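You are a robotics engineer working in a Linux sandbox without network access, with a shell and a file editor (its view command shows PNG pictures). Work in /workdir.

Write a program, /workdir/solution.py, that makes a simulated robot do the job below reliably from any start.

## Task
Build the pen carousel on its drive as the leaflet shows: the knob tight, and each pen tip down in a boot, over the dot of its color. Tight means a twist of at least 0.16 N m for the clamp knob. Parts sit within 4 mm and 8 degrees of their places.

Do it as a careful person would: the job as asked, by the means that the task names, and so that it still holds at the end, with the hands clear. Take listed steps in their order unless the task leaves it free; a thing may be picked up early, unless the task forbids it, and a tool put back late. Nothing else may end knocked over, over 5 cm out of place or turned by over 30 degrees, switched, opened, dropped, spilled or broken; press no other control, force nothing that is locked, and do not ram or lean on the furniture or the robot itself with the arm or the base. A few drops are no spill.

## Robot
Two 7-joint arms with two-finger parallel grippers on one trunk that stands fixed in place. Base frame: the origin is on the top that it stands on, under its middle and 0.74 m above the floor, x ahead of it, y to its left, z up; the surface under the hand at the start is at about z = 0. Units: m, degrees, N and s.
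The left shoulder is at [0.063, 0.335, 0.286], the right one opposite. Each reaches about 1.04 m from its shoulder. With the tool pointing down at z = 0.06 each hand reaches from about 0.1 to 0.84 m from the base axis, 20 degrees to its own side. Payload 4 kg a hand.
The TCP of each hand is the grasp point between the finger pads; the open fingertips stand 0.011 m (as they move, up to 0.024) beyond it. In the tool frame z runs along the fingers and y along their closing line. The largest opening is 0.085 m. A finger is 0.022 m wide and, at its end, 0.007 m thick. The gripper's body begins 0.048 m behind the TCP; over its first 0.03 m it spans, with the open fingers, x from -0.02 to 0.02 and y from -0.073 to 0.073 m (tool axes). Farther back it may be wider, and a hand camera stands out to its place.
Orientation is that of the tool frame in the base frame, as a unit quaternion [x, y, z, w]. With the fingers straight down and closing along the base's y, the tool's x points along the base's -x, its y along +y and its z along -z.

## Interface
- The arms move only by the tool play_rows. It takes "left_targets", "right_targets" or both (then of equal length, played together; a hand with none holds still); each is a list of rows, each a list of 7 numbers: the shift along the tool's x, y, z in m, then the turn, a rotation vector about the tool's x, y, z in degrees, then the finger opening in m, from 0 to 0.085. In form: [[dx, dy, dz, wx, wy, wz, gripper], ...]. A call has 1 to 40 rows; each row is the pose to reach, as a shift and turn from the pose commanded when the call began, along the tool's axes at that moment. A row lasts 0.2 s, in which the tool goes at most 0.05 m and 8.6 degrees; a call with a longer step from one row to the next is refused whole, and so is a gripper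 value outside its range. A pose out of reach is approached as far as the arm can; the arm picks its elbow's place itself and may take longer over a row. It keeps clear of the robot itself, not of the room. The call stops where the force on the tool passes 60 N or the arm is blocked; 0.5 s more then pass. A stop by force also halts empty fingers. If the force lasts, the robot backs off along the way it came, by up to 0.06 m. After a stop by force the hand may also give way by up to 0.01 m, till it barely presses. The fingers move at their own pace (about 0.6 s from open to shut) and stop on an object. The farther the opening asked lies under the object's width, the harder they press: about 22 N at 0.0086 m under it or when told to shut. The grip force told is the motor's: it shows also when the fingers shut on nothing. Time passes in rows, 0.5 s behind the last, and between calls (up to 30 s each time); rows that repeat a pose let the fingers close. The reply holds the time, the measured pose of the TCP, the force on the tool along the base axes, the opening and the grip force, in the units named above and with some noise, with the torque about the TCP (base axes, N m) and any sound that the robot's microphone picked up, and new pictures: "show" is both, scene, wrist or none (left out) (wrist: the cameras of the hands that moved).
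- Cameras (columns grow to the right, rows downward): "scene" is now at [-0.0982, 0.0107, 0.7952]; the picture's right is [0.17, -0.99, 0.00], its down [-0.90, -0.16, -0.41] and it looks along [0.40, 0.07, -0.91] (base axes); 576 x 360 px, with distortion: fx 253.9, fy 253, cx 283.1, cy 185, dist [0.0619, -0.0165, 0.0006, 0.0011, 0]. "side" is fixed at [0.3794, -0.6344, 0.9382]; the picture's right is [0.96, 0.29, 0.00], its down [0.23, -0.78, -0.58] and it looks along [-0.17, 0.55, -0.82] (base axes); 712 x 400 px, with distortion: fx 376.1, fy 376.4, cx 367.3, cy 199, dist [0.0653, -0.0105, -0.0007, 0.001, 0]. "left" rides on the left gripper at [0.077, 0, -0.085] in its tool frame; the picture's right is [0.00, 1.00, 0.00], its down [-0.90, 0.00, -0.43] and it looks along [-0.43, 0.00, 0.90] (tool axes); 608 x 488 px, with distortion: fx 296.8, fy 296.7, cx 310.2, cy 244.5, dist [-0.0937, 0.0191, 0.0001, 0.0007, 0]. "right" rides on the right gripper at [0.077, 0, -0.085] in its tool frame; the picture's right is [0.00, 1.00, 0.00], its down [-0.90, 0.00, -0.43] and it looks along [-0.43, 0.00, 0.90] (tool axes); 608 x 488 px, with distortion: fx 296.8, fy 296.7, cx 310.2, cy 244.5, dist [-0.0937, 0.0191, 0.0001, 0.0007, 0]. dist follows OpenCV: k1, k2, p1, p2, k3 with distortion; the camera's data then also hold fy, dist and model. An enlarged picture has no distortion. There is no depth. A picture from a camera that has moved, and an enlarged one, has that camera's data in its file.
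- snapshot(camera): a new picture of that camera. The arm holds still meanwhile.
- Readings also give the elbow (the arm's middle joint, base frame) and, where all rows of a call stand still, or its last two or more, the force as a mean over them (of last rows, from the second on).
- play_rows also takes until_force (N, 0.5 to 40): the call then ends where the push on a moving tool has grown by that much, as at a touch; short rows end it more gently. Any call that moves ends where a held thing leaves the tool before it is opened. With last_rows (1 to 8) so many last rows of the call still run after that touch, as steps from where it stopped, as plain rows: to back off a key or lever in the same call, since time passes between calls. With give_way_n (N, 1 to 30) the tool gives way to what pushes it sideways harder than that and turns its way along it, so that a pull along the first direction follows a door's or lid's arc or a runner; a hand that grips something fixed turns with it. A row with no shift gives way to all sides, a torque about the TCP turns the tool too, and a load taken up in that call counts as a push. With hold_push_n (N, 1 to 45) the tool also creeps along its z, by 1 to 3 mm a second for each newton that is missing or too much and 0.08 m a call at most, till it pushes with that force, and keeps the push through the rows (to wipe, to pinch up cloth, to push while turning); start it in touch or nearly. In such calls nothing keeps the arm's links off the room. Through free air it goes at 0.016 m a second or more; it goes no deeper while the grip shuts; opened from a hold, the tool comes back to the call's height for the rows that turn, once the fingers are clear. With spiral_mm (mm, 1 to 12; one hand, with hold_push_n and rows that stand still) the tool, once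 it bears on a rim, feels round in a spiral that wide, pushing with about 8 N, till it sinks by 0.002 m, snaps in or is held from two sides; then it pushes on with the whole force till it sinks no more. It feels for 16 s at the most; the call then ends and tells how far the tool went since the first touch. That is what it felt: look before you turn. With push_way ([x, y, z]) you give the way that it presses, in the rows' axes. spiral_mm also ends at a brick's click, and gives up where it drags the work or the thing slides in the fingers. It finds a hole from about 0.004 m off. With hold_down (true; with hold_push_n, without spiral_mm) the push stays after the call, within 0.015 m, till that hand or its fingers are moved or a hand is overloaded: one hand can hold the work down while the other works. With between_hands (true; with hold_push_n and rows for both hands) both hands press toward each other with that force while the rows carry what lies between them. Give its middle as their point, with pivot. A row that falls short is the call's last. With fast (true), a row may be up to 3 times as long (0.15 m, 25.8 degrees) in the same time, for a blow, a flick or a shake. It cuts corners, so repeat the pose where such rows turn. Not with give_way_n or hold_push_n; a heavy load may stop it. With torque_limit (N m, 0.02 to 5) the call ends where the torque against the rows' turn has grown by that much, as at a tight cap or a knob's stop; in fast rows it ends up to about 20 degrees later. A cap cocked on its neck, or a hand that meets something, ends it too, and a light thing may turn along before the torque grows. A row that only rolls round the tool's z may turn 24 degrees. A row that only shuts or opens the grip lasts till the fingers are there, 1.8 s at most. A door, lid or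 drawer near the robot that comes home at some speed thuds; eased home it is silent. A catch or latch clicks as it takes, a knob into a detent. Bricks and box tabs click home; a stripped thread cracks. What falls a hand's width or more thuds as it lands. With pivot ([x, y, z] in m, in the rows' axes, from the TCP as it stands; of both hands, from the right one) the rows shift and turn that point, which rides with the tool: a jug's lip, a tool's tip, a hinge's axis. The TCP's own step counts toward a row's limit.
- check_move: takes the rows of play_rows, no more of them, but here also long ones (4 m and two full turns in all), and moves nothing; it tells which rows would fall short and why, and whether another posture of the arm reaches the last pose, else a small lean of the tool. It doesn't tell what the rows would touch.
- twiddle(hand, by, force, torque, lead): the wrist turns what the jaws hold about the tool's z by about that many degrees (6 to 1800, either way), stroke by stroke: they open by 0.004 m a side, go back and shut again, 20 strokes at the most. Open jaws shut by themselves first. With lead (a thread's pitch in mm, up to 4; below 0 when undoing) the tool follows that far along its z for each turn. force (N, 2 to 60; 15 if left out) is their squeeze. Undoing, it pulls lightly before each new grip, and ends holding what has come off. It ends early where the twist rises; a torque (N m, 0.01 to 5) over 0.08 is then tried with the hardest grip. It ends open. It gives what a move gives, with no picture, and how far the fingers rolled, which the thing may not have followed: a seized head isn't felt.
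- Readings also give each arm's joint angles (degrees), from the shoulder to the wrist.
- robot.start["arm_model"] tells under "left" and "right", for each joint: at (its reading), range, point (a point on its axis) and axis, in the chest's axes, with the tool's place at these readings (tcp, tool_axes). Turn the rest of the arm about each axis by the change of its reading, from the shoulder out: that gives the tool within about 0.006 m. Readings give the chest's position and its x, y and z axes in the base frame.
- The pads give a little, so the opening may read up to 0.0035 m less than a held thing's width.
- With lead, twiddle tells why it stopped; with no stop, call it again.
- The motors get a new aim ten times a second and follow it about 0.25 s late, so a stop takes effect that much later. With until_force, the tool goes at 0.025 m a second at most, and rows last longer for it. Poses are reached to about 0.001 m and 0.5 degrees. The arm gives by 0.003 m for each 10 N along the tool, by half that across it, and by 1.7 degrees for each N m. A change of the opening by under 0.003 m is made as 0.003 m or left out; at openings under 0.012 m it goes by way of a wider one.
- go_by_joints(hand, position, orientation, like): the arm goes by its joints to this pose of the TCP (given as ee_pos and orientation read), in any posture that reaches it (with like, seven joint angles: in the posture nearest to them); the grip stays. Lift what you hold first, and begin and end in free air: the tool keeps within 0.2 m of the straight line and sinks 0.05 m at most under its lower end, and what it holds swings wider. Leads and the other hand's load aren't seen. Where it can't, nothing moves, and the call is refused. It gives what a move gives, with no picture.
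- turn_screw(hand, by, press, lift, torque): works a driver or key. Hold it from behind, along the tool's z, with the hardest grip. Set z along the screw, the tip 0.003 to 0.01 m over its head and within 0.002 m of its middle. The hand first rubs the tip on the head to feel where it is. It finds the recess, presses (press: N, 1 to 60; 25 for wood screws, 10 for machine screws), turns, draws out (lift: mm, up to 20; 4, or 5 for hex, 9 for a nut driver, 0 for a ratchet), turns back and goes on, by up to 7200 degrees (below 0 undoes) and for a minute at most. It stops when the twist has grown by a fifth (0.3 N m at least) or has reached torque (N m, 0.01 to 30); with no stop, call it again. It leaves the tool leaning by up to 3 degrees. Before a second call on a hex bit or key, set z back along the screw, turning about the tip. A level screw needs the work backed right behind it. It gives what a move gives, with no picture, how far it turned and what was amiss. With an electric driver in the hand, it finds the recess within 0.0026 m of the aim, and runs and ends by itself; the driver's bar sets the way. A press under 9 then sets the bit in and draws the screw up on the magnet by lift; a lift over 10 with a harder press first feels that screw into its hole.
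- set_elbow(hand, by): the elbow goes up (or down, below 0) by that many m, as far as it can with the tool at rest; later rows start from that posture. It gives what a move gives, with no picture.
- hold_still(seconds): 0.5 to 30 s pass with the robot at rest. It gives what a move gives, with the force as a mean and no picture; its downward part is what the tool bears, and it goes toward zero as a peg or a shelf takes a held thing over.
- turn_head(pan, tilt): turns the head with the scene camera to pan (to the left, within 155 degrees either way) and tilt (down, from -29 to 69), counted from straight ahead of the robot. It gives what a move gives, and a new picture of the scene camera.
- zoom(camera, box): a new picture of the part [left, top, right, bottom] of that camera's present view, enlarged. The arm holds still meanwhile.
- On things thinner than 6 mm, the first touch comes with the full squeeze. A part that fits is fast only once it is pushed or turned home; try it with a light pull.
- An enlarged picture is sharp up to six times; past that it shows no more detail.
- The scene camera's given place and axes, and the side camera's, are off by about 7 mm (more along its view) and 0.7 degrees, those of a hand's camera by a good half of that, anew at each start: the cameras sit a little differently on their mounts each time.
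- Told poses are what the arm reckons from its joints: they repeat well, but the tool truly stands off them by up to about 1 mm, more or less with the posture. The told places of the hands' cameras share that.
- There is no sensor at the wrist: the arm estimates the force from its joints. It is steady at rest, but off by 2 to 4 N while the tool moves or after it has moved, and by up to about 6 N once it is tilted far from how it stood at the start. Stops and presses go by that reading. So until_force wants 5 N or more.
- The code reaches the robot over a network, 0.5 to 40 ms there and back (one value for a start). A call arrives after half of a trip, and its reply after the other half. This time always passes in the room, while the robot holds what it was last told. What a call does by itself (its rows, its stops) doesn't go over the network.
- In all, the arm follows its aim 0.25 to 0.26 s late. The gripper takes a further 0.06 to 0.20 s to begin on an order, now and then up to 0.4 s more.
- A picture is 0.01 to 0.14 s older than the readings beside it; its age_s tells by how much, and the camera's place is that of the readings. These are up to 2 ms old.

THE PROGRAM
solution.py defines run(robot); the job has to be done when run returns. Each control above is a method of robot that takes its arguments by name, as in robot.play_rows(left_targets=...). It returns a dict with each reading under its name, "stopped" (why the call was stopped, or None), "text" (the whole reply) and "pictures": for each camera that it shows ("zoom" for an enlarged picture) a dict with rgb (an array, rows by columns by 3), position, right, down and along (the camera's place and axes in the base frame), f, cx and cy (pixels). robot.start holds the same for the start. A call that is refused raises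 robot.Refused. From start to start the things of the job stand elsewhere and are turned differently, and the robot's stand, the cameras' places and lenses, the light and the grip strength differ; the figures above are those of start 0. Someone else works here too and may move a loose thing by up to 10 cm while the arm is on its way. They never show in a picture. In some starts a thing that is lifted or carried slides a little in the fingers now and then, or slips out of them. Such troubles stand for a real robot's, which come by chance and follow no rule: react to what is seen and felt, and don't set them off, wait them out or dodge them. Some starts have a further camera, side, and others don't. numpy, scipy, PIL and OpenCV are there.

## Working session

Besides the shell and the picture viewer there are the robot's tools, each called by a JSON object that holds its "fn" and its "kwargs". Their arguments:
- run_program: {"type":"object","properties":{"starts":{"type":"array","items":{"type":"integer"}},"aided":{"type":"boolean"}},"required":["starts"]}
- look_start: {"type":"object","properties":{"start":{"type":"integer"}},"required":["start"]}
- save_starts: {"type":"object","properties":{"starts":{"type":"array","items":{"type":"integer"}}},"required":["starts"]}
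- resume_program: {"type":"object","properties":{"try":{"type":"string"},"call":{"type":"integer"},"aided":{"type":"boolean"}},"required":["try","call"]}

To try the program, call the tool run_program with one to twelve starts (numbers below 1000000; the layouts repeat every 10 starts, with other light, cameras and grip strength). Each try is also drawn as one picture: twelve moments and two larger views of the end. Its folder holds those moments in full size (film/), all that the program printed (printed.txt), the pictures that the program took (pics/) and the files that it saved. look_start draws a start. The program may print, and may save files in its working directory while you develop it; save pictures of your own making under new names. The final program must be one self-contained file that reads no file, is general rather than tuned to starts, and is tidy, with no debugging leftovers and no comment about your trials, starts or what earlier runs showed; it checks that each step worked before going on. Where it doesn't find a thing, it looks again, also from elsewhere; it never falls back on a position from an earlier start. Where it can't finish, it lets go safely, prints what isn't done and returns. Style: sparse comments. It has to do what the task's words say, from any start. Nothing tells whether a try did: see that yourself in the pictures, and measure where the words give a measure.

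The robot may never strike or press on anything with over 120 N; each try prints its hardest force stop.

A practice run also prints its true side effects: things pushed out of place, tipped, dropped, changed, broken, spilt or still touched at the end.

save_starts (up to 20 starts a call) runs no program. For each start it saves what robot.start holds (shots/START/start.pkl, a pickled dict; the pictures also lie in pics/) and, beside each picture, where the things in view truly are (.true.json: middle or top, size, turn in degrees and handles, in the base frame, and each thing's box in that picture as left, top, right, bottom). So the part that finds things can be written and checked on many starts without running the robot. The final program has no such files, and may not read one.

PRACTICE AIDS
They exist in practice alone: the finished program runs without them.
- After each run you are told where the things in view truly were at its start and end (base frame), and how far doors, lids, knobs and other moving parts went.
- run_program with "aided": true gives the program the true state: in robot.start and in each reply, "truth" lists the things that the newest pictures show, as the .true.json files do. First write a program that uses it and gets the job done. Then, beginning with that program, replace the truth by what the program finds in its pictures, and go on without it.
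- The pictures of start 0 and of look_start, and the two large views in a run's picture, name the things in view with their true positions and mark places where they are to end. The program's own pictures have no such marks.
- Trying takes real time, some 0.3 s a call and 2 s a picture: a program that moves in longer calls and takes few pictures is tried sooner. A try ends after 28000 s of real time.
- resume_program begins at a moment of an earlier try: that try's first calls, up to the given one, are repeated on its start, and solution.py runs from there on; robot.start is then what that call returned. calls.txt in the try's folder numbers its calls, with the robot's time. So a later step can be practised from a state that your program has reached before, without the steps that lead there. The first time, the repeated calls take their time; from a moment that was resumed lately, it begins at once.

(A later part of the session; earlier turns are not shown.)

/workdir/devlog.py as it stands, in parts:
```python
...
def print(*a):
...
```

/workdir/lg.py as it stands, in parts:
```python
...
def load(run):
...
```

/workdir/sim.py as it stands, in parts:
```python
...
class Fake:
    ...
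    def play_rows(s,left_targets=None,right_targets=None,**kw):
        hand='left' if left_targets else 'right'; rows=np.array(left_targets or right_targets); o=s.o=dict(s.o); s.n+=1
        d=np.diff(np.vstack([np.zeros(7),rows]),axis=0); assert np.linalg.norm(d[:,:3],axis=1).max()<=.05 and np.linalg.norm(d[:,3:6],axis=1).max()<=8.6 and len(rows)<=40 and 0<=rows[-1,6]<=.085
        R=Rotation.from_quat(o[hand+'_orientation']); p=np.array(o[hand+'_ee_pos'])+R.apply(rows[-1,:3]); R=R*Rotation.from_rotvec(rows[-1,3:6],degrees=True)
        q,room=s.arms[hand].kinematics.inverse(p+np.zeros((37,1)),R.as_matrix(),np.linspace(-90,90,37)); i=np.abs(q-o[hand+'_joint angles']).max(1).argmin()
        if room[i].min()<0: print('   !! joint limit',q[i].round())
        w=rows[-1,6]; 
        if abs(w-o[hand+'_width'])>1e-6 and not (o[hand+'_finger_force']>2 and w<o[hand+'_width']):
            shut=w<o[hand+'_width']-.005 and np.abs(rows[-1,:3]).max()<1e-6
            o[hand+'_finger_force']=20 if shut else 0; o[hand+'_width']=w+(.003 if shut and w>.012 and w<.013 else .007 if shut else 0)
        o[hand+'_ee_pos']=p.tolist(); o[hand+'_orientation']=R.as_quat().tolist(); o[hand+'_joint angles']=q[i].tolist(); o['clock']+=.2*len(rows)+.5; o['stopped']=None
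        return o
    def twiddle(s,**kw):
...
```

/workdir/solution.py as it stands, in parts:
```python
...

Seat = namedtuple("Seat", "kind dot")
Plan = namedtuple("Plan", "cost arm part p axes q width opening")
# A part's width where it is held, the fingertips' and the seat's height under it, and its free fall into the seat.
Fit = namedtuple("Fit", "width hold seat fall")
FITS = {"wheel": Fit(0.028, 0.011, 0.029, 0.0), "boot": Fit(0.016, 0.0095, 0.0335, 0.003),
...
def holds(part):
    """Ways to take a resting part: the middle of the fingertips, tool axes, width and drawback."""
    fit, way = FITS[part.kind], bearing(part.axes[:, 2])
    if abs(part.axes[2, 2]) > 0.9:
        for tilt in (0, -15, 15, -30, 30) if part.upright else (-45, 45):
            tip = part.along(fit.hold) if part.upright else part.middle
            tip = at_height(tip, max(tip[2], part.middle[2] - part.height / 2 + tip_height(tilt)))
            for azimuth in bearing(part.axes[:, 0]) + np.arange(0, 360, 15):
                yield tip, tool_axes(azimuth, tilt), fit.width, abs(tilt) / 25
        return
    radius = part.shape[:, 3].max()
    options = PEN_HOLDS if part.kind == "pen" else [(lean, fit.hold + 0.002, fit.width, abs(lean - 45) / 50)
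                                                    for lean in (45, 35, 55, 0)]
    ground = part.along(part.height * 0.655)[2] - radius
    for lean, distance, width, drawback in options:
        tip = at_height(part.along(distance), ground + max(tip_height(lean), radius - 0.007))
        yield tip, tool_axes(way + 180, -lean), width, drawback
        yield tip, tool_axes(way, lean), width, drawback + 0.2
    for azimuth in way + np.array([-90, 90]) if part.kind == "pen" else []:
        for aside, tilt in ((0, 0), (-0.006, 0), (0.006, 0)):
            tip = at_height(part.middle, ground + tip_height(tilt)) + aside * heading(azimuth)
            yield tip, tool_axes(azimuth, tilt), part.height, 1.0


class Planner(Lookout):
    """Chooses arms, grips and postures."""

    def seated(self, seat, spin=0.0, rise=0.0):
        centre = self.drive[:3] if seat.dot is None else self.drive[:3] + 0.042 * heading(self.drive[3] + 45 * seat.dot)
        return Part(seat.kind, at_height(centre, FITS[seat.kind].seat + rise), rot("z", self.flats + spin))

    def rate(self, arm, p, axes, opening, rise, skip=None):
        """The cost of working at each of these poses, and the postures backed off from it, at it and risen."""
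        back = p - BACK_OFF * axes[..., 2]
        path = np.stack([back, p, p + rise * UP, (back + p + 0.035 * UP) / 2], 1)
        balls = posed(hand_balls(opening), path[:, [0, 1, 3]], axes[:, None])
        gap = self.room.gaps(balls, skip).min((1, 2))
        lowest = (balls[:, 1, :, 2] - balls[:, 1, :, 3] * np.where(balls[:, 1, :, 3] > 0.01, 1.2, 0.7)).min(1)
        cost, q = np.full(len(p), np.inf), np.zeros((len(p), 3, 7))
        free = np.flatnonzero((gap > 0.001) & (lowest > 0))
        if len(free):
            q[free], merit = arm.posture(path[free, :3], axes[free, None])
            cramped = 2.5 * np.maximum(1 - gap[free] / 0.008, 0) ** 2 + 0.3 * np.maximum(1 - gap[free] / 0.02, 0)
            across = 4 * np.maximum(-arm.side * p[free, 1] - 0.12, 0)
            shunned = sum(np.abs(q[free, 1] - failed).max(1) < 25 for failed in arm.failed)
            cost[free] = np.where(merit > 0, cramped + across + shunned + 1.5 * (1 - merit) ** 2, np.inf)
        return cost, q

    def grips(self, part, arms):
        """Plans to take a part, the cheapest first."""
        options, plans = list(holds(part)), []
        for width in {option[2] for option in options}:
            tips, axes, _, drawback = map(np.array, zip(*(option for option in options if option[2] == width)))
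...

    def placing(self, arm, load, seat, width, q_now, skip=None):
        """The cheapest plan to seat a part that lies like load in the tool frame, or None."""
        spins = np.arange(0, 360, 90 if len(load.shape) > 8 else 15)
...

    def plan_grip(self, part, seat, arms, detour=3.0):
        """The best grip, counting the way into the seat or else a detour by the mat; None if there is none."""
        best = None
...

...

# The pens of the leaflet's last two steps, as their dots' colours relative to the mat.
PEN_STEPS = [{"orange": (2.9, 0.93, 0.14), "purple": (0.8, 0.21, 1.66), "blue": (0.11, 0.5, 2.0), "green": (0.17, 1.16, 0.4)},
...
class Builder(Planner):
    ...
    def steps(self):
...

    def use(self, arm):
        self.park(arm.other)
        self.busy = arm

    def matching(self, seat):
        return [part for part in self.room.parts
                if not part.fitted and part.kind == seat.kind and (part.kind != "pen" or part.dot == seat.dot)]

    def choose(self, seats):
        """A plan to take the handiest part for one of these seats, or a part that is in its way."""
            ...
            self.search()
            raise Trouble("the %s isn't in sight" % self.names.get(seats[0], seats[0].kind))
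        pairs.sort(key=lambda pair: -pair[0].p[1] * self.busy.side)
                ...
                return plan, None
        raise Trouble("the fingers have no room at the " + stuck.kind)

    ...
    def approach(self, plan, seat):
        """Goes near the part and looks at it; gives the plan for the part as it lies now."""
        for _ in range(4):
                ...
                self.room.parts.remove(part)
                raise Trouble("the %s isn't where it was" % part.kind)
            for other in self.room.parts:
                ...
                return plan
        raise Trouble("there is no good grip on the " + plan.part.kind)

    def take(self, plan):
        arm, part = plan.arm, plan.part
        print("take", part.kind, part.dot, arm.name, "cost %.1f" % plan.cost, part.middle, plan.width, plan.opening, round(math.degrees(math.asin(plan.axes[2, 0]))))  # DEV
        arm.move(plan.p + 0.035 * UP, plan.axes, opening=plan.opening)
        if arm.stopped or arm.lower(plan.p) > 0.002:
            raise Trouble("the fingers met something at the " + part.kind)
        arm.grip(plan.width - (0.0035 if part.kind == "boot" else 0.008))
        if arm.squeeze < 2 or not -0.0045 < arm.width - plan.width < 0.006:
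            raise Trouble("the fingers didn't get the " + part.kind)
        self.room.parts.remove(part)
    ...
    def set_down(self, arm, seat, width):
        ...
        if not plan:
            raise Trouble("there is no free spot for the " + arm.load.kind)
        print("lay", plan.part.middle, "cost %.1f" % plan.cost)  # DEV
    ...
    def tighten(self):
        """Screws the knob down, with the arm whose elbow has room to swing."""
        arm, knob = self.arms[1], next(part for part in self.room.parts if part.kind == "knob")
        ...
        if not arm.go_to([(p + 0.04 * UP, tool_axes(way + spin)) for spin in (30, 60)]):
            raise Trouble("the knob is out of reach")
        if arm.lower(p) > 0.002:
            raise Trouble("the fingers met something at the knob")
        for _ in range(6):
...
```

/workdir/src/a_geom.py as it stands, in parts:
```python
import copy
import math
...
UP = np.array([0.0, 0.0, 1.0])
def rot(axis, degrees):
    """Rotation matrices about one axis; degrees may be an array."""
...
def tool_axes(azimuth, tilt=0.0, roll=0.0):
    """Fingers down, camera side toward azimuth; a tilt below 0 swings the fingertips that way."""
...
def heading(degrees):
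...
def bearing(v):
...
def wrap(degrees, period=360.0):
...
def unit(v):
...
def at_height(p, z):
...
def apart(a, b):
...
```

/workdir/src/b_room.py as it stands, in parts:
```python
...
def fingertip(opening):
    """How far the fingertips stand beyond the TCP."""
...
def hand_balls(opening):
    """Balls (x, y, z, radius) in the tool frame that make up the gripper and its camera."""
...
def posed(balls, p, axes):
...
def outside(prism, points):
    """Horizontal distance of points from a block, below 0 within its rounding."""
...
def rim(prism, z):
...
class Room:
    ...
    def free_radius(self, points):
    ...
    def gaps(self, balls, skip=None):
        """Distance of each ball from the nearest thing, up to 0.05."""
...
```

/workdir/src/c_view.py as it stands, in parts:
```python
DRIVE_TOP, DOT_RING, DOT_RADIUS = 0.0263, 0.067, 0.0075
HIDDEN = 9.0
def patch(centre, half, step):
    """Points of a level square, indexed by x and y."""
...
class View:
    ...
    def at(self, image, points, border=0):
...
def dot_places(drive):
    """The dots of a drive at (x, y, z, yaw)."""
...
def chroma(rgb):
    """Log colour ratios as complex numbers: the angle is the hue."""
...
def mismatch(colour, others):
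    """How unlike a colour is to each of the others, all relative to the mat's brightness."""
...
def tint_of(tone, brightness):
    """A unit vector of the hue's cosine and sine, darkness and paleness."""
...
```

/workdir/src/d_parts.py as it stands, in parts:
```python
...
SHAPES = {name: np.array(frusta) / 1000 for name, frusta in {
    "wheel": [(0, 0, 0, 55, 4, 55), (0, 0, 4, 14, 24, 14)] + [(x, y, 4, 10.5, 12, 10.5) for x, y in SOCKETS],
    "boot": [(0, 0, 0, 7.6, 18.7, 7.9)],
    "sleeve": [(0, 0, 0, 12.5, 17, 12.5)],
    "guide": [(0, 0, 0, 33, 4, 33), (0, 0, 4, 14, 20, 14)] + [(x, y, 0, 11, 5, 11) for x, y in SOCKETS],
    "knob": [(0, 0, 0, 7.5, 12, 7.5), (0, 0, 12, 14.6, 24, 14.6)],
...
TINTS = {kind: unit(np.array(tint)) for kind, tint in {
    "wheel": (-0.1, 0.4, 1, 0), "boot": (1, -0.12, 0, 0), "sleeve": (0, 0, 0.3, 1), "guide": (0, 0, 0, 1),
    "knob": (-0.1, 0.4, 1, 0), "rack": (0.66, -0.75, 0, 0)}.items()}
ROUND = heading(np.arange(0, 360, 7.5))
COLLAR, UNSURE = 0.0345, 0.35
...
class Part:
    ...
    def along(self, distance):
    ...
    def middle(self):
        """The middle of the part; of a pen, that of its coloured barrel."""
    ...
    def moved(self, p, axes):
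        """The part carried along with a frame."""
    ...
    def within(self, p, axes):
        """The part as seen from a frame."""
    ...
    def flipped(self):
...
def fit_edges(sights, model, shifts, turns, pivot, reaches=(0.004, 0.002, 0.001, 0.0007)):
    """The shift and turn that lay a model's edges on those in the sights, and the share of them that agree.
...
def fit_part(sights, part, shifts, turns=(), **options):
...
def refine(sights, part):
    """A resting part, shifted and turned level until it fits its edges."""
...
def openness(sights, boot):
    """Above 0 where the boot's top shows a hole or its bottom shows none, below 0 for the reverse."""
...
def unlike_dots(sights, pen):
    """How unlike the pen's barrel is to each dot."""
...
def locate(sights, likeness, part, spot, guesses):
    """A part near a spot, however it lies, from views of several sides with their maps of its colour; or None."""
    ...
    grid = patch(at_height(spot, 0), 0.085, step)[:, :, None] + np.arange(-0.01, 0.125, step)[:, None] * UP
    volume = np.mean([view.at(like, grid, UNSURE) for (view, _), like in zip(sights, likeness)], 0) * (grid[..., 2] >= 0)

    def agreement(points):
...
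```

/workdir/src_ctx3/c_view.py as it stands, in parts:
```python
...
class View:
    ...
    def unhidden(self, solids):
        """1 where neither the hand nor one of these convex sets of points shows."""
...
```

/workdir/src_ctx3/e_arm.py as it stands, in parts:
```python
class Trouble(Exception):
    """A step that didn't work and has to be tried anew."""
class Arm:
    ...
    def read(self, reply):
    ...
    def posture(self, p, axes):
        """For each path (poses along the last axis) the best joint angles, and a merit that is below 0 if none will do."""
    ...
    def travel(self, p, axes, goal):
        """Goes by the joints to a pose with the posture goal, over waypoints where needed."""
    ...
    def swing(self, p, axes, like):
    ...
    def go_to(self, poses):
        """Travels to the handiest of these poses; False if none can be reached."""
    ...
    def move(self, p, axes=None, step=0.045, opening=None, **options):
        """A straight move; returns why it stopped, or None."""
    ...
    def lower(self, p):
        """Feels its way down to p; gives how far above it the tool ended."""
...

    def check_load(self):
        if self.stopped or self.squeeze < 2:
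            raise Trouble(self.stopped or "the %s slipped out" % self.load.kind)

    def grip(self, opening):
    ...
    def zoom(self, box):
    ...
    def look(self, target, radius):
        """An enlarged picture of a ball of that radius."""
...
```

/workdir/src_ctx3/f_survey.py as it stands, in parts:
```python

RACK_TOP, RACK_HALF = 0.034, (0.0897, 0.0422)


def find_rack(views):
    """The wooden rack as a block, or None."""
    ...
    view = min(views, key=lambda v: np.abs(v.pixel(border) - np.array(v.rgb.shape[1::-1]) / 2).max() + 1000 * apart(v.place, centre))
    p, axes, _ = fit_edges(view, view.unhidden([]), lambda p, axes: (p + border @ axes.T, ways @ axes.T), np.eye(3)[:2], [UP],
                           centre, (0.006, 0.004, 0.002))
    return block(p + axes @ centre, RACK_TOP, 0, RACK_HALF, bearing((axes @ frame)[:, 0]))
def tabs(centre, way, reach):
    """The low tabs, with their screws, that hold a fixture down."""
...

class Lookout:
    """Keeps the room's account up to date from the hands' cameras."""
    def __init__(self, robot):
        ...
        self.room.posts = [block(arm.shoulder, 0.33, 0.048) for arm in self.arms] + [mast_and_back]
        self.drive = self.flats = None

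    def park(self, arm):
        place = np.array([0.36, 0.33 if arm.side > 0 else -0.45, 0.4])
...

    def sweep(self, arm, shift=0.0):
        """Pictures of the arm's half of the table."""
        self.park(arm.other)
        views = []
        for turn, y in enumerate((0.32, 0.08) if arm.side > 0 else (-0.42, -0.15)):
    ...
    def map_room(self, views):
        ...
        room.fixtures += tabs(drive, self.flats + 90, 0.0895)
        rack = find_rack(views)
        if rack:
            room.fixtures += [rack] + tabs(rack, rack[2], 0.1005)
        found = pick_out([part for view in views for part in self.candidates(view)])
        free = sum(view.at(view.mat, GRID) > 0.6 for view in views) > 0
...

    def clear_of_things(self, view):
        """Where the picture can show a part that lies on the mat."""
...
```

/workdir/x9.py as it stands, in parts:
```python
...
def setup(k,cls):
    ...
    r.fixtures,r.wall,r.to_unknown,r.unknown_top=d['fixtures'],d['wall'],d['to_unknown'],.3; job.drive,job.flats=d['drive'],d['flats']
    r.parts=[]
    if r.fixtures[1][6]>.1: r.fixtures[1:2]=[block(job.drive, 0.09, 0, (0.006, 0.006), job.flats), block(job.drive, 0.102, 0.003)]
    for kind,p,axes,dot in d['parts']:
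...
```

```bash
cd /workdir && python - <<'E'
s=open('src/d_parts.py').read()
s=s.replace('''    volume = np.mean([view.at(like, grid, UNSURE) for (view, _), like in zip(sights, likeness)], 0) * (grid[..., 2] >= 0)
''','''    volume = np.mean([np.where(view.at(cover, grid, HIDDEN) > grid[..., 2] + 0.002, UNSURE, view.at(like, grid))
                      for (view, cover), like in zip(sights, likeness)], 0) * (grid[..., 2] >= 0)
''')
open('src/d_parts.py','w').write(s)

s=open('src/f_survey.py').read()
s=s.replace('''    p, axes, _ = fit_edges(view, view.unhidden([]), lambda p, axes: (p + border @ axes.T, ways @ axes.T), np.eye(3)[:2], [UP],
                           centre, (0.006, 0.004, 0.002))''','''    p, axes, _ = fit_edges([(view, view.cover())], lambda _, p, axes: (p + border @ axes.T, ways @ axes.T), np.eye(3)[:2], [UP],
                           centre, (0.006, 0.004, 0.002))''')
s=s.replace('''class Lookout:''','''def hull(prism):
    return np.vstack([rim(prism, z) for z in np.linspace(0, min(prism[6], 0.3), 4)])


class Lookout:''')
s=s.replace('''        self.drive = self.flats = None
''','''        self.drive = self.flats = None
        self.busy, self.searches = left, 0
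''')
s=s.replace('''    def sweep(self, arm, shift=0.0):
        """Pictures of the arm's half of the table."""
        self.park(arm.other)
''','''    def use(self, arm):
        self.busy = arm.other
        self.park(arm.other)
        self.busy = arm

    def sweep(self, arm, shift):
        """Pictures of the arm's half of the table."""
        self.use(arm)
''')
s=s.replace('''        rack = find_rack(views)
        if rack:
            room.fixtures += [rack] + tabs(rack, rack[2], 0.1005)
''','''        room.rack = find_rack(views)
        if room.rack:
            room.fixtures += [room.rack] + tabs(room.rack, room.rack[2], 0.1005)
''')
a=s.index("    def clear_of_things")
s=s[:a]+'''    def sight(self, view, skip=None):
        """A view with its cover by all known things but one."""
        solids = [hull(prism) for prism in self.room.posts]
        solids += [rim(b, z) for b in self.room.fixtures for z in np.arange(b[6], min(b[6], 0.025) - 1e-6, -0.004)]
        return view, view.cover(solids + [s for part in self.room.parts if part is not skip for s in part.solids()])

    def detect(self, sight, kinds=SHAPES):
        return detect(*sight, self.room.posts + [b for b in self.room.fixtures if b[6] > 0.02], kinds)

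    def candidates(self, view):
        sight = self.sight(view)
        parts = [refine([sight], part) for part in self.detect(sight)]
        for part in parts:
            part.score = (part.score + part.support) / 2 + 0.01 * math.log(view.focal / view.depth(part.p) / 1000)
            if part.kind == "pen":
                part.unlike = unlike_dots([sight], part)
        return parts

    def take_stock(self, found):
        """Keeps the likeliest of these parts, as many as the kit has, and gives each pen its dot."""
        found = sorted((part for part in found if part.score > 0.55 and self.room.free_radius(part.middle) > 0.008),
                       key=lambda part: -part.score)
        for kind in TINTS:
            self.room.parts += [part for part in found if part.kind == kind][:8 if kind == "boot" else 1]
        pens = [part for part in found if part.kind == "pen"]
        cost = np.reshape([np.minimum(pen.unlike, 1.5) - 3 * pen.score for pen in pens], (-1, 8))
        for i, dot in zip(*linear_sum_assignment(cost)):
            if pens[i].unlike[dot] < 1.2:
                pens[i].dot = int(dot)
                self.room.parts.append(pens[i])

    def track(self, view, part):
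        """Corrects a loose part's place from a close view; False if it doesn't lie there like that."""
        sights, stands = [self.sight(view, part)], abs(part.axes[2, 2]) > 0.9
        guesses = [part, part.flipped()] if part.kind == "pen" and not stands else [part]
        found = max((refine(sights, guess) for guess in guesses), key=lambda fit: fit.support)
        print("   track", part.kind, (found.middle - part.middle) * 1000, round(found.support, 2), "flipped" * bool(found.axes[:, 2] @ part.axes[:, 2] < 0), "open %.2f" % openness(sights, found) * (part.kind == "boot"))  # DEV
        if found.support < 0.57 or apart(found.middle, part.middle) > 0.006:
            return False
        if part.kind == "boot" and stands and openness(sights, found) < 0:
            return False
        part.p, part.axes = found.p, found.axes
        return True

    def check_colour(self, sights, pen):
        """Trades the pen's dot with another loose pen's if it clearly has that one's colour."""
        unlike = unlike_dots(sights, pen)
        others = [part for part in self.room.parts if part.kind == "pen" and not part.fitted]
        like = min(others, key=lambda other: unlike[other.dot])
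        print("   colour", pen.dot, unlike.round(2))  # DEV
        if unlike[like.dot] < unlike[pen.dot] - 0.25:
            pen.dot, like.dot = like.dot, pen.dot
            raise Trouble("the pen has another colour than it seemed")

    def likeness(self, view, part):
        """How far each pixel has the part's colour, where no known thing of that colour explains it."""
        room, dots = self.room, tint_of(chroma(60 * view.dots), view.dots.mean(1))
        own, *tints = [dots[p.dot] if p.kind == "pen" else TINTS[p.kind] for p in [part] + room.parts]
        things = [(tint, other.solids()) for tint, other in zip(tints, room.parts)]
        things += [(tint, [place + DOT_RADIUS * ROUND]) for tint, place in zip(dots, dot_places(self.drive))]
        things += [(TINTS["guide"], [hull(prism) for prism in room.fixtures if prism is not room.rack])]
        things += [(tint, [hull(room.rack)]) for tint in (TINTS["knob"], WOOD) if room.rack]
        known = view.cover([hull(prism) for prism in room.posts] + [s for tint, solids in things if tint @ own > 0.6 for s in solids])
        known = ndimage.maximum_filter(known, int(view.focal / 100) | 3) > -1
        return np.where(known, UNSURE, ndimage.binary_fill_holes((view.tint @ own > 0.75) & ~known)).astype(np.float32)

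    def spots(self, views, part):
        """Where the views show unexplained patches of the part's colour and size."""
        spots = []
        for view in views:
            patches = cv2.morphologyEx((self.likeness(view, part) > 0.5).astype(np.uint8), cv2.MORPH_OPEN, np.ones((4, 4)))
            _, _, sizes, middles = cv2.connectedComponentsWithStats(patches)
            for area, spot in zip(sizes[1:, cv2.CC_STAT_AREA], view.ground(middles[1:], 0.01)):
                share = area * (view.depth(spot) / view.focal / part.radius) ** 2 / math.pi
                spots += [spot] if 0.25 < share < 5 and self.room.free_radius(spot) > 0.004 else []
        return spots

    def overview(self, place):
        for arm in (self.busy, self.busy.other):
            self.use(arm)
            frames = tool_axes(bearing(place - arm.shoulder) + np.arange(-135, 136, 45))
            if arm.go_to([(at_height(place, 0.28), axes) for axes in frames]):
                return [arm.zoom([124, 0, 484, 290])]
        return []

    def circle(self, spot):
        """Close views of a spot from two or three sides."""
        for arm in (self.busy, self.busy.other):
            self.use(arm)
            way, views = bearing(spot - arm.shoulder), []
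            for spin in np.array([120, 0, -120]) * (1 if wrap(bearing(arm.axes[:, 0]) - way) > 0 else -1):
                for tilt in (15, 0, -15):
                    if arm.go_to([(spot - 0.16 * axes[:, 2], axes) for axes in tool_axes(way + spin + np.array([-12, 12]), tilt)]):
                        views.append(arm.look(spot, 0.075))
                        break
            if len(views) > 1:
                return views
        return []

    def hunt(self, part, spot):
        """Enters the part if it lies near the spot, in whatever way."""
        sights = [self.sight(view) for view in self.circle(spot)]
        print("hunt", part.kind, part.dot, spot, len(sights))  # DEV
        guesses = [guess for sight in sights[:2] for guess in self.detect(sight, [part.kind])]
        found = sights and locate(sights, [self.likeness(view, part) for view, _ in sights], part, spot, guesses)
        if found:
            found.dot = part.dot
            self.room.parts.append(found)
        return bool(found)

    def find(self, kind, dot, place):
        """Looks for a missing part round a place, on the drive and all over the mat; False if it shows nowhere."""
        part, tried = Part(kind, place, np.eye(3), dot), []
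        shift = (0.0, 0.04, -0.04)[self.searches % 3]
        self.searches += 1
        for arm in (None, self.busy, self.busy.other):
            spots = self.spots(self.sweep(arm, shift) if arm else self.overview(place), part)
            spots = sorted(spots, key=lambda spot: apart(spot, place))
            on_drive = [at_height(self.drive, 0.04)] * (apart(place, self.drive) < 0.15)
            for spot in spots[:3] + on_drive + spots[3:8] * bool(arm):
                if all(apart(spot, other) > 0.025 for other in tried):
                    tried.append(spot)
                    if self.hunt(part, spot):
                        return True
        return False
'''
s=s.replace("RACK_TOP, RACK_HALF = 0.034, (0.0897, 0.0422)\n","RACK_TOP, RACK_HALF, WOOD = 0.034, (0.0897, 0.0422), np.array([0.66, -0.75, 0, 0])\n")
open('src/f_survey.py','w').write(s)
s=open('src/d_parts.py').read().replace(''',
    "knob": (-0.1, 0.4, 1, 0), "rack": (0.66, -0.75, 0, 0)}.items()}''',''',
    "knob": (-0.1, 0.4, 1, 0)}.items()}'''); open('src/d_parts.py','w').write(s)
E
cat > src/g_plan.py <<'E'


Seat = namedtuple("Seat", "kind dot")
Plan = namedtuple("Plan", "cost arm part p axes q width opening")
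# A part's width where it is held, the fingertips' height on it, its seat's height, and from how high it may fall in.
Fit = namedtuple("Fit", "width hold seat fall")
FITS = {"wheel": Fit(0.028, 0.011, 0.029, 0.003), "boot": Fit(0.016, 0.011, 0.0335, 0.003),
        "sleeve": Fit(0.025, 0.006, 0.053, 0.025), "guide": Fit(0.028, 0.009, 0.07, 0.003),
        "knob": Fit(0.0292, 0.013, 0.0975, 0.0025), "pen": Fit(0.012, 0.044, 0.042, 0.014)}
# Lean toward the cap, the fingertips' distance from the nib, width and drawback for a lying pen.
PEN_HOLDS = [(57, 0.0405, 0.012, 0), (45, 0.0435, 0.012, 0.1), (35, 0.047, 0.012, 0.4), (20, 0.048, 0.012, 0.2),
             (0, 0.0485, 0.012, 0.2), (0, 0.021, 0.012, 0.1), (-20, 0.0215, 0.012, 0.1), (-40, 0.024, 0.012, 0.2),
             (-57, 0.028, 0.012, 0.3), (0, COLLAR, 0.0164, 0), (25, COLLAR, 0.0164, 0.1), (-25, COLLAR, 0.0164, 0.1),
             (0, 0.058, 0.012, 0.8), (0, 0.011, 0.012, 0.8), (-30, 0.014, 0.012, 0.8), (0, 0.0, 0.006, 2.0)]
BACK_OFF, CARRY, HOVER = 0.085, 0.07, 0.125


def tip_height(tilt):
    """The middle of the fingertips over the ground, with their lower corner just clear of it."""
    return 0.0015 + 0.011 * math.sin(math.radians(abs(tilt)))


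def standing_holds(part):
    fit, inverted = FITS[part.kind], part.axes[2, 2] < 0
    stand = part.flipped() if inverted else part
    for tilt in (-45, 45) if inverted else (0, -15, 15, -30, 30):
        tip = stand.along(max(part.height / 2 if inverted else fit.hold, tip_height(tilt)))
        for axes in stand.axes @ tool_axes(np.arange(0, 360, 15), tilt):
            yield tip, axes, fit.width, abs(tilt) / 25


def lying_holds(part):
    fit, way = FITS[part.kind], bearing(part.axes[:, 2])
    lowest = max(np.vstack(part.solids())[:, 2].min(), 0)
    options = PEN_HOLDS if part.kind == "pen" else [(lean, 0.62 * part.height, fit.width, drawback) for lean, drawback in
                                                    ((45, 0), (35, 0.2), (55, 0.2), (20, 1), (0, 1), (-30, 1.2))]
    for lean, distance, width, drawback in options:
        on_axis = part.along(distance)
        ground = max(lowest, on_axis[2] - part.radius - 0.003)
        heights = [(ground + max(tip_height(lean), part.radius - 0.007), 0)] + [(on_axis[2] - 0.002, 1)] * (lean == 0)
        for z, risk in heights:
            yield at_height(on_axis, z), tool_axes(way + 180, -lean), width, drawback + risk
            yield at_height(on_axis, z), tool_axes(way, lean), width, drawback + risk + 0.2
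    # Along the axis: a pen by the rim of its collar with the fingertips on its barrel, the others by their ends.
    depths, width = ([-0.0056], 0.003) if part.kind == "pen" else ([0.003, -0.002], part.height)
    for axes in tool_axes(way + np.array([[-90], [90]]), np.arange(-45, 46, 15)).reshape(-1, 3, 3):
        for depth, aside in itertools.product(depths, (0, -0.005, 0.005)):
            tip = part.middle + depth * axes[:, 2] + aside * axes[:, 0]
            yield tip, axes, width, 1.6 + abs(axes[2, 0]) + 60 * (abs(aside) - depth)


def holds(part):
    """Ways to take a resting part: the middle of the fingertips, tool axes, width and drawback."""
    return list(standing_holds(part) if abs(part.axes[2, 2]) > 0.77 else lying_holds(part))


class Planner(Lookout):
    """Chooses arms, grips and postures."""

    def carrier(self):
        """The wheel or guide that went onto the spindle last."""
        return next((part for part in self.room.parts[::-1] if part.fitted and part.large), None)

    def seated(self, seat, spin=0.0, rise=0.0):
        carrier = self.carrier()
        centre = carrier.p if carrier else self.drive[:3]
        if seat.dot is not None:
            play = wrap(bearing(carrier.axes[:, 0]) - self.flats, 45)
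            centre = centre + 0.042 * heading(self.drive[3] + play + 45 * seat.dot)
        return Part(seat.kind, at_height(centre, FITS[seat.kind].seat + rise), rot("z", self.flats + spin), seat.dot)

    def rate(self, arm, p, axes, opening, rise, skip=None):
        """The cost of working at each of these poses, and the postures backed off from it, at it and risen."""
        back = p - BACK_OFF * axes[..., 2]
        path = np.stack([back, p, p + rise * UP, (back + p + 0.035 * UP) / 2], 1)
        balls = posed(hand_balls(opening), path[:, [0, 1, 3]], axes[:, None])
        gap = self.room.gaps(balls, skip).min((1, 2))
        lowest = (balls[:, 1, :, 2] - balls[:, 1, :, 3] * np.where(balls[:, 1, :, 3] > 0.01, 1.2, 0.7)).min(1)
        cost, q = np.full(len(p), np.inf), np.zeros((len(p), 3, 7))
        free = np.flatnonzero((gap > 0.001) & (lowest > 0))
        if len(free):
            q[free], merit = arm.posture(path[free, :3], axes[free, None])
            cramped = 2.5 * np.maximum(1 - gap[free] / 0.008, 0) ** 2 + 0.3 * np.maximum(1 - gap[free] / 0.02, 0)
            across = 4 * np.maximum(-arm.side * p[free, 1] - 0.12, 0)
            shunned = sum(np.abs(q[free, 1] - failed).max(1) < 25 for failed in arm.failed)
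            cost[free] = np.where(merit > 0, cramped + across + shunned + 1.5 * (1 - merit) ** 2, np.inf)
        return cost, q

    def grips(self, part, arms):
        """Plans to take a part, the cheapest first."""
        options, plans = holds(part), []
        for width in {option[2] for option in options}:
            tips, axes, _, drawback = map(np.array, zip(*(option for option in options if option[2] == width)))
            p = tips - fingertip(width) * axes[..., 2]
            for arm in arms:
                for room, risk in ((0.012, 0), (0.007, 0.25), (0.004, 0.7)):
                    cost, q = self.rate(arm, p, axes, width + room, CARRY, part)
                    cost += drawback + risk + np.abs(q[:, 0] - arm.q).max(1) / 200 + 0.2 * (arm is not self.busy)
                    plans += [Plan(cost[i], arm, part, p[i], axes[i], q[i], width, width + room)
                              for i in np.flatnonzero(np.isfinite(cost))]
        return sorted(plans, key=lambda plan: plan.cost)

    def placing(self, arm, load, seat, width, q_now, skip=None):
        """The cheapest plan to seat a part that lies like load in the tool frame, or None."""
        targets = [self.seated(seat, spin, min(FITS[seat.kind].fall / 4, 0.003))
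                   for spin in np.arange(0, 360, 90 if load.large else 15)]
        axes = np.array([target.axes @ load.axes.T for target in targets])
        if axes[0, 2, 2] > -0.5 or abs(axes[0, 2, 1]) > 0.3:
            return None
        p = targets[0].p - axes @ load.p
        cost, q = self.rate(arm, p, axes, width + 0.005, HOVER - targets[0].p[2], skip)
        cost += np.abs(q[:, 2] - q_now).max(1) / 200
        i = cost.argmin()
        return Plan(cost[i], arm, targets[i], p[i], axes[i], q[i], width, width + 0.005) if np.isfinite(cost[i]) else None

    def plan_grip(self, part, seat, arms, detour=4.0):
        """The best grip, counting the way into the seat or else a detour by the mat; None if there is none."""
        best = None
        for plan in self.grips(part, arms):
            if best and plan.cost > best.cost - 0.2:
                break
            onward = seat and self.placing(plan.arm, part.within(plan.p, plan.axes), seat, plan.width, plan.q[2], part)
            cost = plan.cost + (onward.cost if onward else detour * bool(seat))
            if not best or cost < best.cost:
                best = plan._replace(cost=cost)
        return best

    def laying(self, arm, load, seat, width):
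        """A plan to put the load on a free spot of the mat, so that it can be taken well from there; or None."""
        tilts = np.arange(-60, 61)
        rise = (tool_axes(0, tilts) @ load.axes[:, 2])[:, 2]
        stands = load.kind != "pen" and rise.max() > 0.99
        frames = tool_axes(np.arange(0, 360, 30), tilts[rise.argmax() if stands else (np.abs(rise) + np.abs(tilts) / 1000).argmin()])
        hand = hand_balls(width + 0.008)
        height = max(0.0007 - (np.vstack(load.solids()) @ frames[0, 2]).min(), (1.25 * hand[:, 3] - hand[:, :3] @ frames[0, 2]).max())
        spots = patch(np.array([0.33, 0, 0.02]), 0.48, 0.03).reshape(-1, 3)
        spots = spots[np.abs(spots[:, 0] - 0.33) < 0.2]
        room = self.room.gaps(np.column_stack([spots, np.zeros(len(spots)) + 0.05])) + 0.05
        effort = np.linalg.norm(spots - arm.p, axis=1) / 2 + np.abs(np.linalg.norm(spots - arm.shoulder, axis=1) - 0.48) - 8 * room
        plans = []
        for count, spot in enumerate(spots[np.argsort(effort + 9 * (room < 0.04))[:60:2]]):
            if count > 5 and len(plans) > 12:
                break
            p = (spot - frames @ load.middle) * [1, 1, 0] + height * UP
            cost, q = self.rate(arm, p, frames, width + 0.008, CARRY)
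            cost += np.abs(q[:, 2] - arm.q).max(1) / 200
            plans += [Plan(cost[i], arm, load.moved(p[i], frames[i]), p[i], frames[i], q[i], width, width + 0.008)
                      for i in np.flatnonzero(np.isfinite(cost))]
        best = None
        for plan in sorted(plans, key=lambda plan: plan.cost)[:30 if seat and load.kind == "pen" else 1]:
            again = seat and self.plan_grip(plan.part, seat, self.arms)
            cost = plan.cost + (again.cost if again else 6)
            best = plan._replace(cost=cost) if not best or cost < best.cost else best
            if cost < 3.5:
                break
        return best
E
sed -i 's/^import copy$/import copy\nimport itertools/' src/a_geom.py
cat > src/h_job.py <<'E'


# The pens of the leaflet's last two steps, as their dots' colours relative to the mat.
PEN_STEPS = [{"orange": (2.9, 0.93, 0.14), "purple": (0.8, 0.21, 1.66), "blue": (0.11, 0.5, 2.0), "green": (0.17, 1.16, 0.4)},
             {"yellow": (3.3, 2.6, 0.48), "brown": (0.74, 0.3, 0.14), "red": (2.1, 0.24, 0.22), "black": (0.17, 0.2, 0.24)}]
KNOB_DOWN, KNOB_TORQUE = 0.09, 0.3


class Builder(Planner):
    def __init__(self, robot):
        super().__init__(robot)
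        self.steps = [[Seat("wheel", None)], [Seat("boot", dot) for dot in range(8)]]
        self.steps += [[Seat(kind, None)] for kind in ("sleeve", "guide", "knob")]
        self.names, self.lost, self.tight = {}, [], False

    def add_pen_steps(self):
        names = [name for step in PEN_STEPS for name in step]
        colours = [colour for step in PEN_STEPS for colour in step.values()]
        dots = linear_sum_assignment([mismatch(colour, self.busy.palette.dots) for colour in colours])[1]
        pens = [Seat("pen", int(dot)) for dot in dots]
        self.names = {seat: name + " pen" for seat, name in zip(pens, names)}
        self.steps += [pens[:4], pens[4:]]

    def name(self, thing):
        return self.names.get((thing.kind, thing.dot), thing.kind)

    def loose(self):
        return [part for part in self.room.parts if not part.fitted]

    def empty(self, seats):
        filled = [(part.kind, part.dot) for part in self.room.parts if part.fitted]
        return [seat for seat in seats if seat not in filled]

    def matching(self, seat):
        return [part for part in self.loose() if part.kind == seat.kind and (part.kind != "pen" or part.dot == seat.dot)]

    def sits(self, part, seat):
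        seated = self.seated(seat)
        off = part.along(part.height) - seated.along(part.height)
        return math.hypot(*off[:2]) < 0.0022 and abs(off[2]) < 0.002 and part.axes[2, 2] > 0.992

    def lose(self, part):
        self.room.parts.remove(part)
        self.lost.append((part.kind, part.dot, part.middle))

    def choose(self, seats):
        """A plan, and its seat if any: first for what has fallen onto the drive, else for the handiest part."""
        pairs = [(part, seat) for seat in (seats[:1] if seats[0].kind == "boot" else seats) for part in self.matching(seat)]
        strays = [part for part in self.loose() if apart(part.middle, self.drive) < 0.07]
        if strays:
            pairs = [(part, dict(pairs).get(part) if len(strays) == 1 else None) for part in strays]
        if not pairs:
            self.lost.append((*seats[0], self.drive[:3]))
            raise Trouble("the %s isn't in sight" % self.name(seats[0]))
        plans = []
        for part, seat in sorted(pairs, key=lambda pair: -pair[0].p[1] * self.busy.side):
            plan = self.plan_grip(part, seat, self.arms)
            plans += [(plan, seat)] if plan else []
            if plan and plan.cost < 2.5:
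                break
        if plans:
            return min(plans, key=lambda pair: pair[0].cost)
        stuck = pairs[0][0]
        others = [part for part in self.room.parts if 0 < apart(part.middle, stuck.middle) < 0.07
                  and (not part.fitted or part.kind == seats[0].kind)]
        for part in sorted(others, key=lambda part: apart(part.middle, stuck.middle)):
            plan = self.plan_grip(part, None, self.arms)
            if plan:
                return plan, None
        self.lose(stuck)
        raise Trouble("the fingers have no room at the " + self.name(stuck))

    def approach(self, plan, seat):
        """Goes near the part and looks at it; gives the plan for the part as it lies now."""
        part = plan.part
        for _ in range(4):
            arm = plan.arm
            self.use(arm)
            arm.travel(plan.p - BACK_OFF * plan.axes[:, 2], plan.axes, plan.q[0])
            view = arm.look(part.middle, 0.07 if part.large else 0.05)
            if not self.track(view, part):
                self.lose(part)
                raise Trouble("the %s isn't where it was" % self.name(part))
            if part.kind == "pen" and not part.fitted:
                self.check_colour([self.sight(view, part)], part)
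            for other in self.loose():
                if other is not part and apart(other.middle, part.middle) < 0.04:
                    self.track(view, other)
            plan = self.plan_grip(part, seat, [arm]) or self.plan_grip(part, seat, [arm.other])
            if not plan:
                break
            if plan.arm is arm and np.abs(plan.q[0] - arm.q).max() < 12:
                return plan
        raise Trouble("there is no good grip on the " + self.name(part))

    def way_out(self, part):
        """The level shift that draws a part out from under the rack."""
        rack, points = self.room.rack, np.vstack(part.solids())
        if not rack or part.middle[2] > RACK_TOP or outside(rack, points).min() > 0:
            return np.zeros(3)
        centre, way = at_height(rack, 0), heading(rack[2] + 90)
        way = way * np.sign((part.middle - centre) @ way)
        return way * min(RACK_HALF[1] + 0.004 - ((points - centre) @ way).min(), 0.05)

    def take(self, plan):
        arm, part = plan.arm, plan.part
        print("take", part.kind, part.dot, arm.name, "cost %.1f" % plan.cost, part.middle, plan.width, plan.opening, round(math.degrees(math.asin(plan.axes[2, 0]))))  # DEV
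        arm.move(plan.p + 0.035 * UP, plan.axes, opening=plan.opening)
        if arm.stopped or arm.lower(plan.p) > 0.0025:
            arm.shun(plan)
            raise Trouble("the fingers met something at the " + self.name(part))
        arm.grip(max(plan.width - (0.004 if part.kind == "boot" else 0.008), 0))
        if arm.stopped or arm.squeeze < 2 or not max(plan.width - 0.0045, 0.001) < arm.width < plan.width + 0.006:
            arm.shun(plan)
            raise Trouble("the fingers didn't get the " + self.name(part))
        self.room.parts.remove(part)
        arm.load = part.within(arm.p, arm.axes)
        arm.load.fitted = False
        if abs(arm.load.axes[1, 2]) < 0.5:
            arm.load.p[1] -= arm.load.along(FITS[part.kind].hold)[1]
        out = self.way_out(part)
        for shift, step in [(out + 0.002 * UP, 0.008)] * bool(out.any()) + [(out + CARRY * UP, 0.015)]:
            arm.move(plan.p + shift, step=step)
            arm.check_load()

    def look_at_load(self, arm):
        """Corrects how the load sits in the fingers; False if it has slid too far to tell."""
        part = arm.load.moved(arm.p, arm.axes)
        if part.kind == "boot":
            part.shape = part.shape * [1, 1, 1, 0.88, 1, 0.88]
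        view = arm.look(part.middle, 0.06 if part.large else 0.035)
        sights, ray, closing = [(view, view.cover())], unit(part.middle - view.place), arm.axes[:, 1]
        across = np.cross(closing, ray)
        turns = [part.axes[:, 2]] * part.large + [ray] * (part.kind == "pen")
        found = fit_part(sights, part, [closing, across], turns)
        pitched = fit_part(sights, found, [closing, across], [closing] + turns, reaches=(0.002, 0.001, 0.0007, 0.0005))
        print("   load", part.kind, arm.axes.T @ (found.middle - part.middle) * 1000, "%.2f" % found.support, Rotation.from_matrix(part.axes @ pitched.axes.T).as_rotvec(degrees=True) @ arm.axes, "%.2f" % pitched.support)  # DEV
        if part.kind == "pen":
            whole = fit_part(sights, pitched, np.eye(3), [closing, ray], reaches=(0.001, 0.0007, 0.0005, 0.0005))
            print("      pen", arm.axes.T @ (whole.middle - part.middle) * 1000, Rotation.from_matrix(part.axes @ whole.axes.T).as_rotvec(degrees=True) @ arm.axes, "%.2f" % whole.support)  # DEV
            found = whole if whole.support > 0.78 else found
            steady = found.support > 0.5
        else:
            slid = (found.middle - part.middle) @ across
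            steady = found.support > 0.3 and abs(slid) < 0.0015 and pitched.axes[:, 2] @ part.axes[:, 2] > 0.992
            found.p -= slid * across
        if steady:
            arm.load = Part(part.kind, found.p, found.axes, part.dot).within(arm.p, arm.axes)
        return steady

    def look_at_carrier(self, arm):
        """Corrects the pose of the wheel or guide, which have some play on the spindle."""
        carrier = self.carrier()
        if carrier:
            sights = [self.sight(arm.look(carrier.middle, 0.065), carrier)]
            found = fit_part(sights, carrier, np.eye(3)[:2], [UP], reaches=(0.0025, 0.001, 0.0007))
            play = wrap(bearing(found.axes[:, 0]) - self.flats, 45)
            print("   carrier", (found.p - self.drive[:3])[:2] * 1000, "%.1f %.2f" % (play, found.support))  # DEV
            if found.support > 0.5 and apart(found.p, self.drive) < 0.0025 and abs(play) < 4:
                carrier.p, carrier.axes = found.p, found.axes

    def deliver(self, arm, seat, width):
        """Puts the load into its seat; False if it doesn't go in as it is held."""
        plan, misses = self.placing(arm, arm.load, seat, width, arm.q), 0
        for attempt in range(5):
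            if not plan or misses > 1:
                break
            if attempt == 0 or np.abs(plan.q[2] - arm.q).max() > 12:
                arm.travel(plan.p + (HOVER - plan.part.p[2]) * UP, plan.axes, plan.q[2])
            if not self.look_at_load(arm):
                break
            self.look_at_carrier(arm)
            plan = self.placing(arm, arm.load, seat, width, arm.q)
            if not plan or np.abs(plan.q[2] - arm.q).max() > 12:
                continue
            above = plan.p + (HOVER - plan.part.p[2]) * UP
            arm.move(above, plan.axes)
            arm.check_load()
            fall = arm.lower(plan.p) + plan.part.p[2] - FITS[seat.kind].seat
            print("   seat", seat, "fall %.1f" % (fall * 1000), "cost %.1f" % plan.cost, (arm.p - plan.p) * 1000)  # DEV
            if arm.squeeze < 2:
                raise Trouble("the %s slipped out" % self.name(seat))
            if fall < FITS[seat.kind].fall:
                self.release(plan)
                self.confirm(arm, plan.part)
                return True
            misses += 1
            arm.move(above, step=0.015)
            arm.check_load()
        return False

    def release(self, plan):
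        arm = plan.arm
        arm.grip(plan.opening)
        arm.load = None
        self.room.parts.append(plan.part)
        arm.move(arm.aim[0] + 0.035 * UP, step=0.015)
        arm.move(plan.p - BACK_OFF * plan.axes[:, 2])

    def confirm(self, arm, part):
        """Counts a part that was just let go as fitted, if it shows in its seat."""
        part.p[2] = FITS[part.kind].seat
        sights = [self.sight(arm.look(part.middle, 0.07 if part.large else 0.035), part)]
        found = fit_part(sights, part, np.eye(3)[:2], [UP] * part.large)
        print("   confirm", part.kind, (found.middle - part.middle) * 1000, round(found.support, 2))  # DEV
        if found.support < 0.5 or apart(found.middle, part.middle) > 0.0018:
            self.lose(part)
            raise Trouble("the %s doesn't seem to sit right" % self.name(part))
        part.p, part.axes, part.fitted = found.p, found.axes, True

    def review(self, kind):
        """Looks at the carousel from all sides; False if a part of that kind doesn't sit in its seat."""
        views, good = self.circle(at_height(self.drive, 0.05)), True
        for part in [part for part in self.room.parts if part.kind == kind and part.fitted]:
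            found = fit_part([self.sight(view, part) for view in views], part, np.eye(3))
            print("   review", kind, part.dot, (found.middle - self.seated(Seat(kind, part.dot)).middle) * 1000, round(found.support, 2))  # DEV
            if found.support < 0.45 or not self.sits(found, Seat(kind, part.dot)):
                self.lose(part)
                good = False
        return good

    def set_down(self, arm, seat):
        plan = self.laying(arm, arm.load, seat, arm.width)
        if not plan:
            raise Trouble("there is no free spot for the " + self.name(arm.load))
        print("lay", plan.part.middle, "cost %.1f" % plan.cost)  # DEV
        arm.travel(plan.p + CARRY * UP, plan.axes, plan.q[2])
        arm.lower(plan.p)
        self.release(plan)
        plan.part.p[2] -= np.vstack(plan.part.solids())[:, 2].min()

    def tighten(self):
        """Screws the knob down, with the arm whose elbow has room to swing."""
        arm, knob = self.arms[1], next(part for part in self.room.parts if part.kind == "knob")
        self.use(arm)
        p = knob.along(0.011 + fingertip(0.03))
        arm.grip(0.042)
        if not arm.go_to([(p + 0.04 * UP, axes) for axes in tool_axes(bearing(p - arm.shoulder) + np.array([30, 60]))]):
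            raise Trouble("the knob is out of reach")
        if arm.lower(p) > 0.002:
            raise Trouble("the fingers met something at the knob")
        rises = 0
        for _ in range(8):
            arm.read(self.robot.twiddle(hand=arm.name, by=900, force=15, torque=KNOB_TORQUE, lead=1))
            arm.aim = arm.p, arm.axes
            rises = rises + 1 if "rose to the torque" in (arm.stopped or "") else 0
            if rises == 2:
                break
        arm.move(arm.p + 0.05 * UP, opening=0.042)
        knob.p[2] = KNOB_DOWN
        found = fit_part([self.sight(view, knob) for view in self.circle(at_height(self.drive, 0.08))], knob, np.eye(3))
        print("   knob", found.p, round(found.support, 2), rises)  # DEV
        self.tight = rises == 2 and found.support > 0.45 and abs(found.p[2] - KNOB_DOWN) < 0.002
        if not self.tight:
            knob.p[2] = (KNOB_DOWN + FITS["knob"].seat) / 2
            raise Trouble("the knob isn't down and tight")

    def free_hand(self):
        """After a setback: lifts the hand clear, and puts down what it still holds."""
        arm = self.busy
        if arm.load is None or arm.squeeze < 2 or arm.width < 0.001:
            if arm.load is not None:
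                self.lost.append((arm.load.kind, arm.load.dot, arm.load.moved(arm.p, arm.axes).middle))
            arm.load = None
            if arm.squeeze > 1 or arm.opening < 0.012:
                arm.grip(arm.width + 0.006)
        if arm.p[2] < 0.15:
            arm.move(at_height(arm.p, 0.16), step=0.02)
        if arm.load is not None:
            arm.check_load()
            self.set_down(arm, None)

    def advance(self, step):
        """One try to get on with a step; True once it is done and checked."""
        while self.lost:
            self.find(*self.lost[0])
            del self.lost[0]
        for seat in self.empty(step):
            for part in self.matching(seat):
                if self.sits(part, seat):
                    part.fitted, part.dot = True, seat.dot
        if self.empty(step):
            plan, seat = self.choose(self.empty(step))
            plan = self.approach(plan, seat)
            self.take(plan)
            if not (seat and self.deliver(plan.arm, seat, plan.width)):
                self.set_down(plan.arm, seat)
            return False
        if step[0].kind == "knob":
            self.tighten()
        return len(step) == 1 or self.review(step[0].kind)

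    def carry_out(self, step):
        trouble = None
        for _ in range(10 + 4 * len(step)):
            try:
                if trouble:
                    self.free_hand()
                trouble = None
                if self.advance(step):
                    return
            except Trouble as setback:
                print("TROUBLE", setback)  # DEV
                trouble = setback
        raise trouble or Trouble("the %s doesn't go in" % step[0].kind)

    def build(self):
        for arm in self.arms:
            self.park(arm)
        self.survey()
        self.add_pen_steps()
        for step in self.steps:
            lacking = [seat for i, seat in enumerate(step) if len(self.matching(seat)) <= i * (seat.kind == "boot")]
            self.lost += [(*seat, self.drive[:3]) for seat in lacking]
        for step in self.steps[:-1] + [self.steps[-2] + self.steps[-1]]:
            self.carry_out(step)
        self.park(self.busy)
E
python - <<'E'
s=open('/workdir/src/e_arm.py').read()
s=s.replace('''    def check_load(self):''','''    def shun(self, plan):
        self.failed.append(plan.q[1])

    def check_load(self):''')
open('/workdir/src/e_arm.py','w').write(s)
E
./mk.sh && cat > x10.py <<'E'
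# whole job on the kinematic stand-in
from x9 import *
import types
class Dry(Builder):
    def survey(s): pass
    def track(s,view,part): return True
    def check_colour(s,*a): pass
    def sight(s,*a): pass
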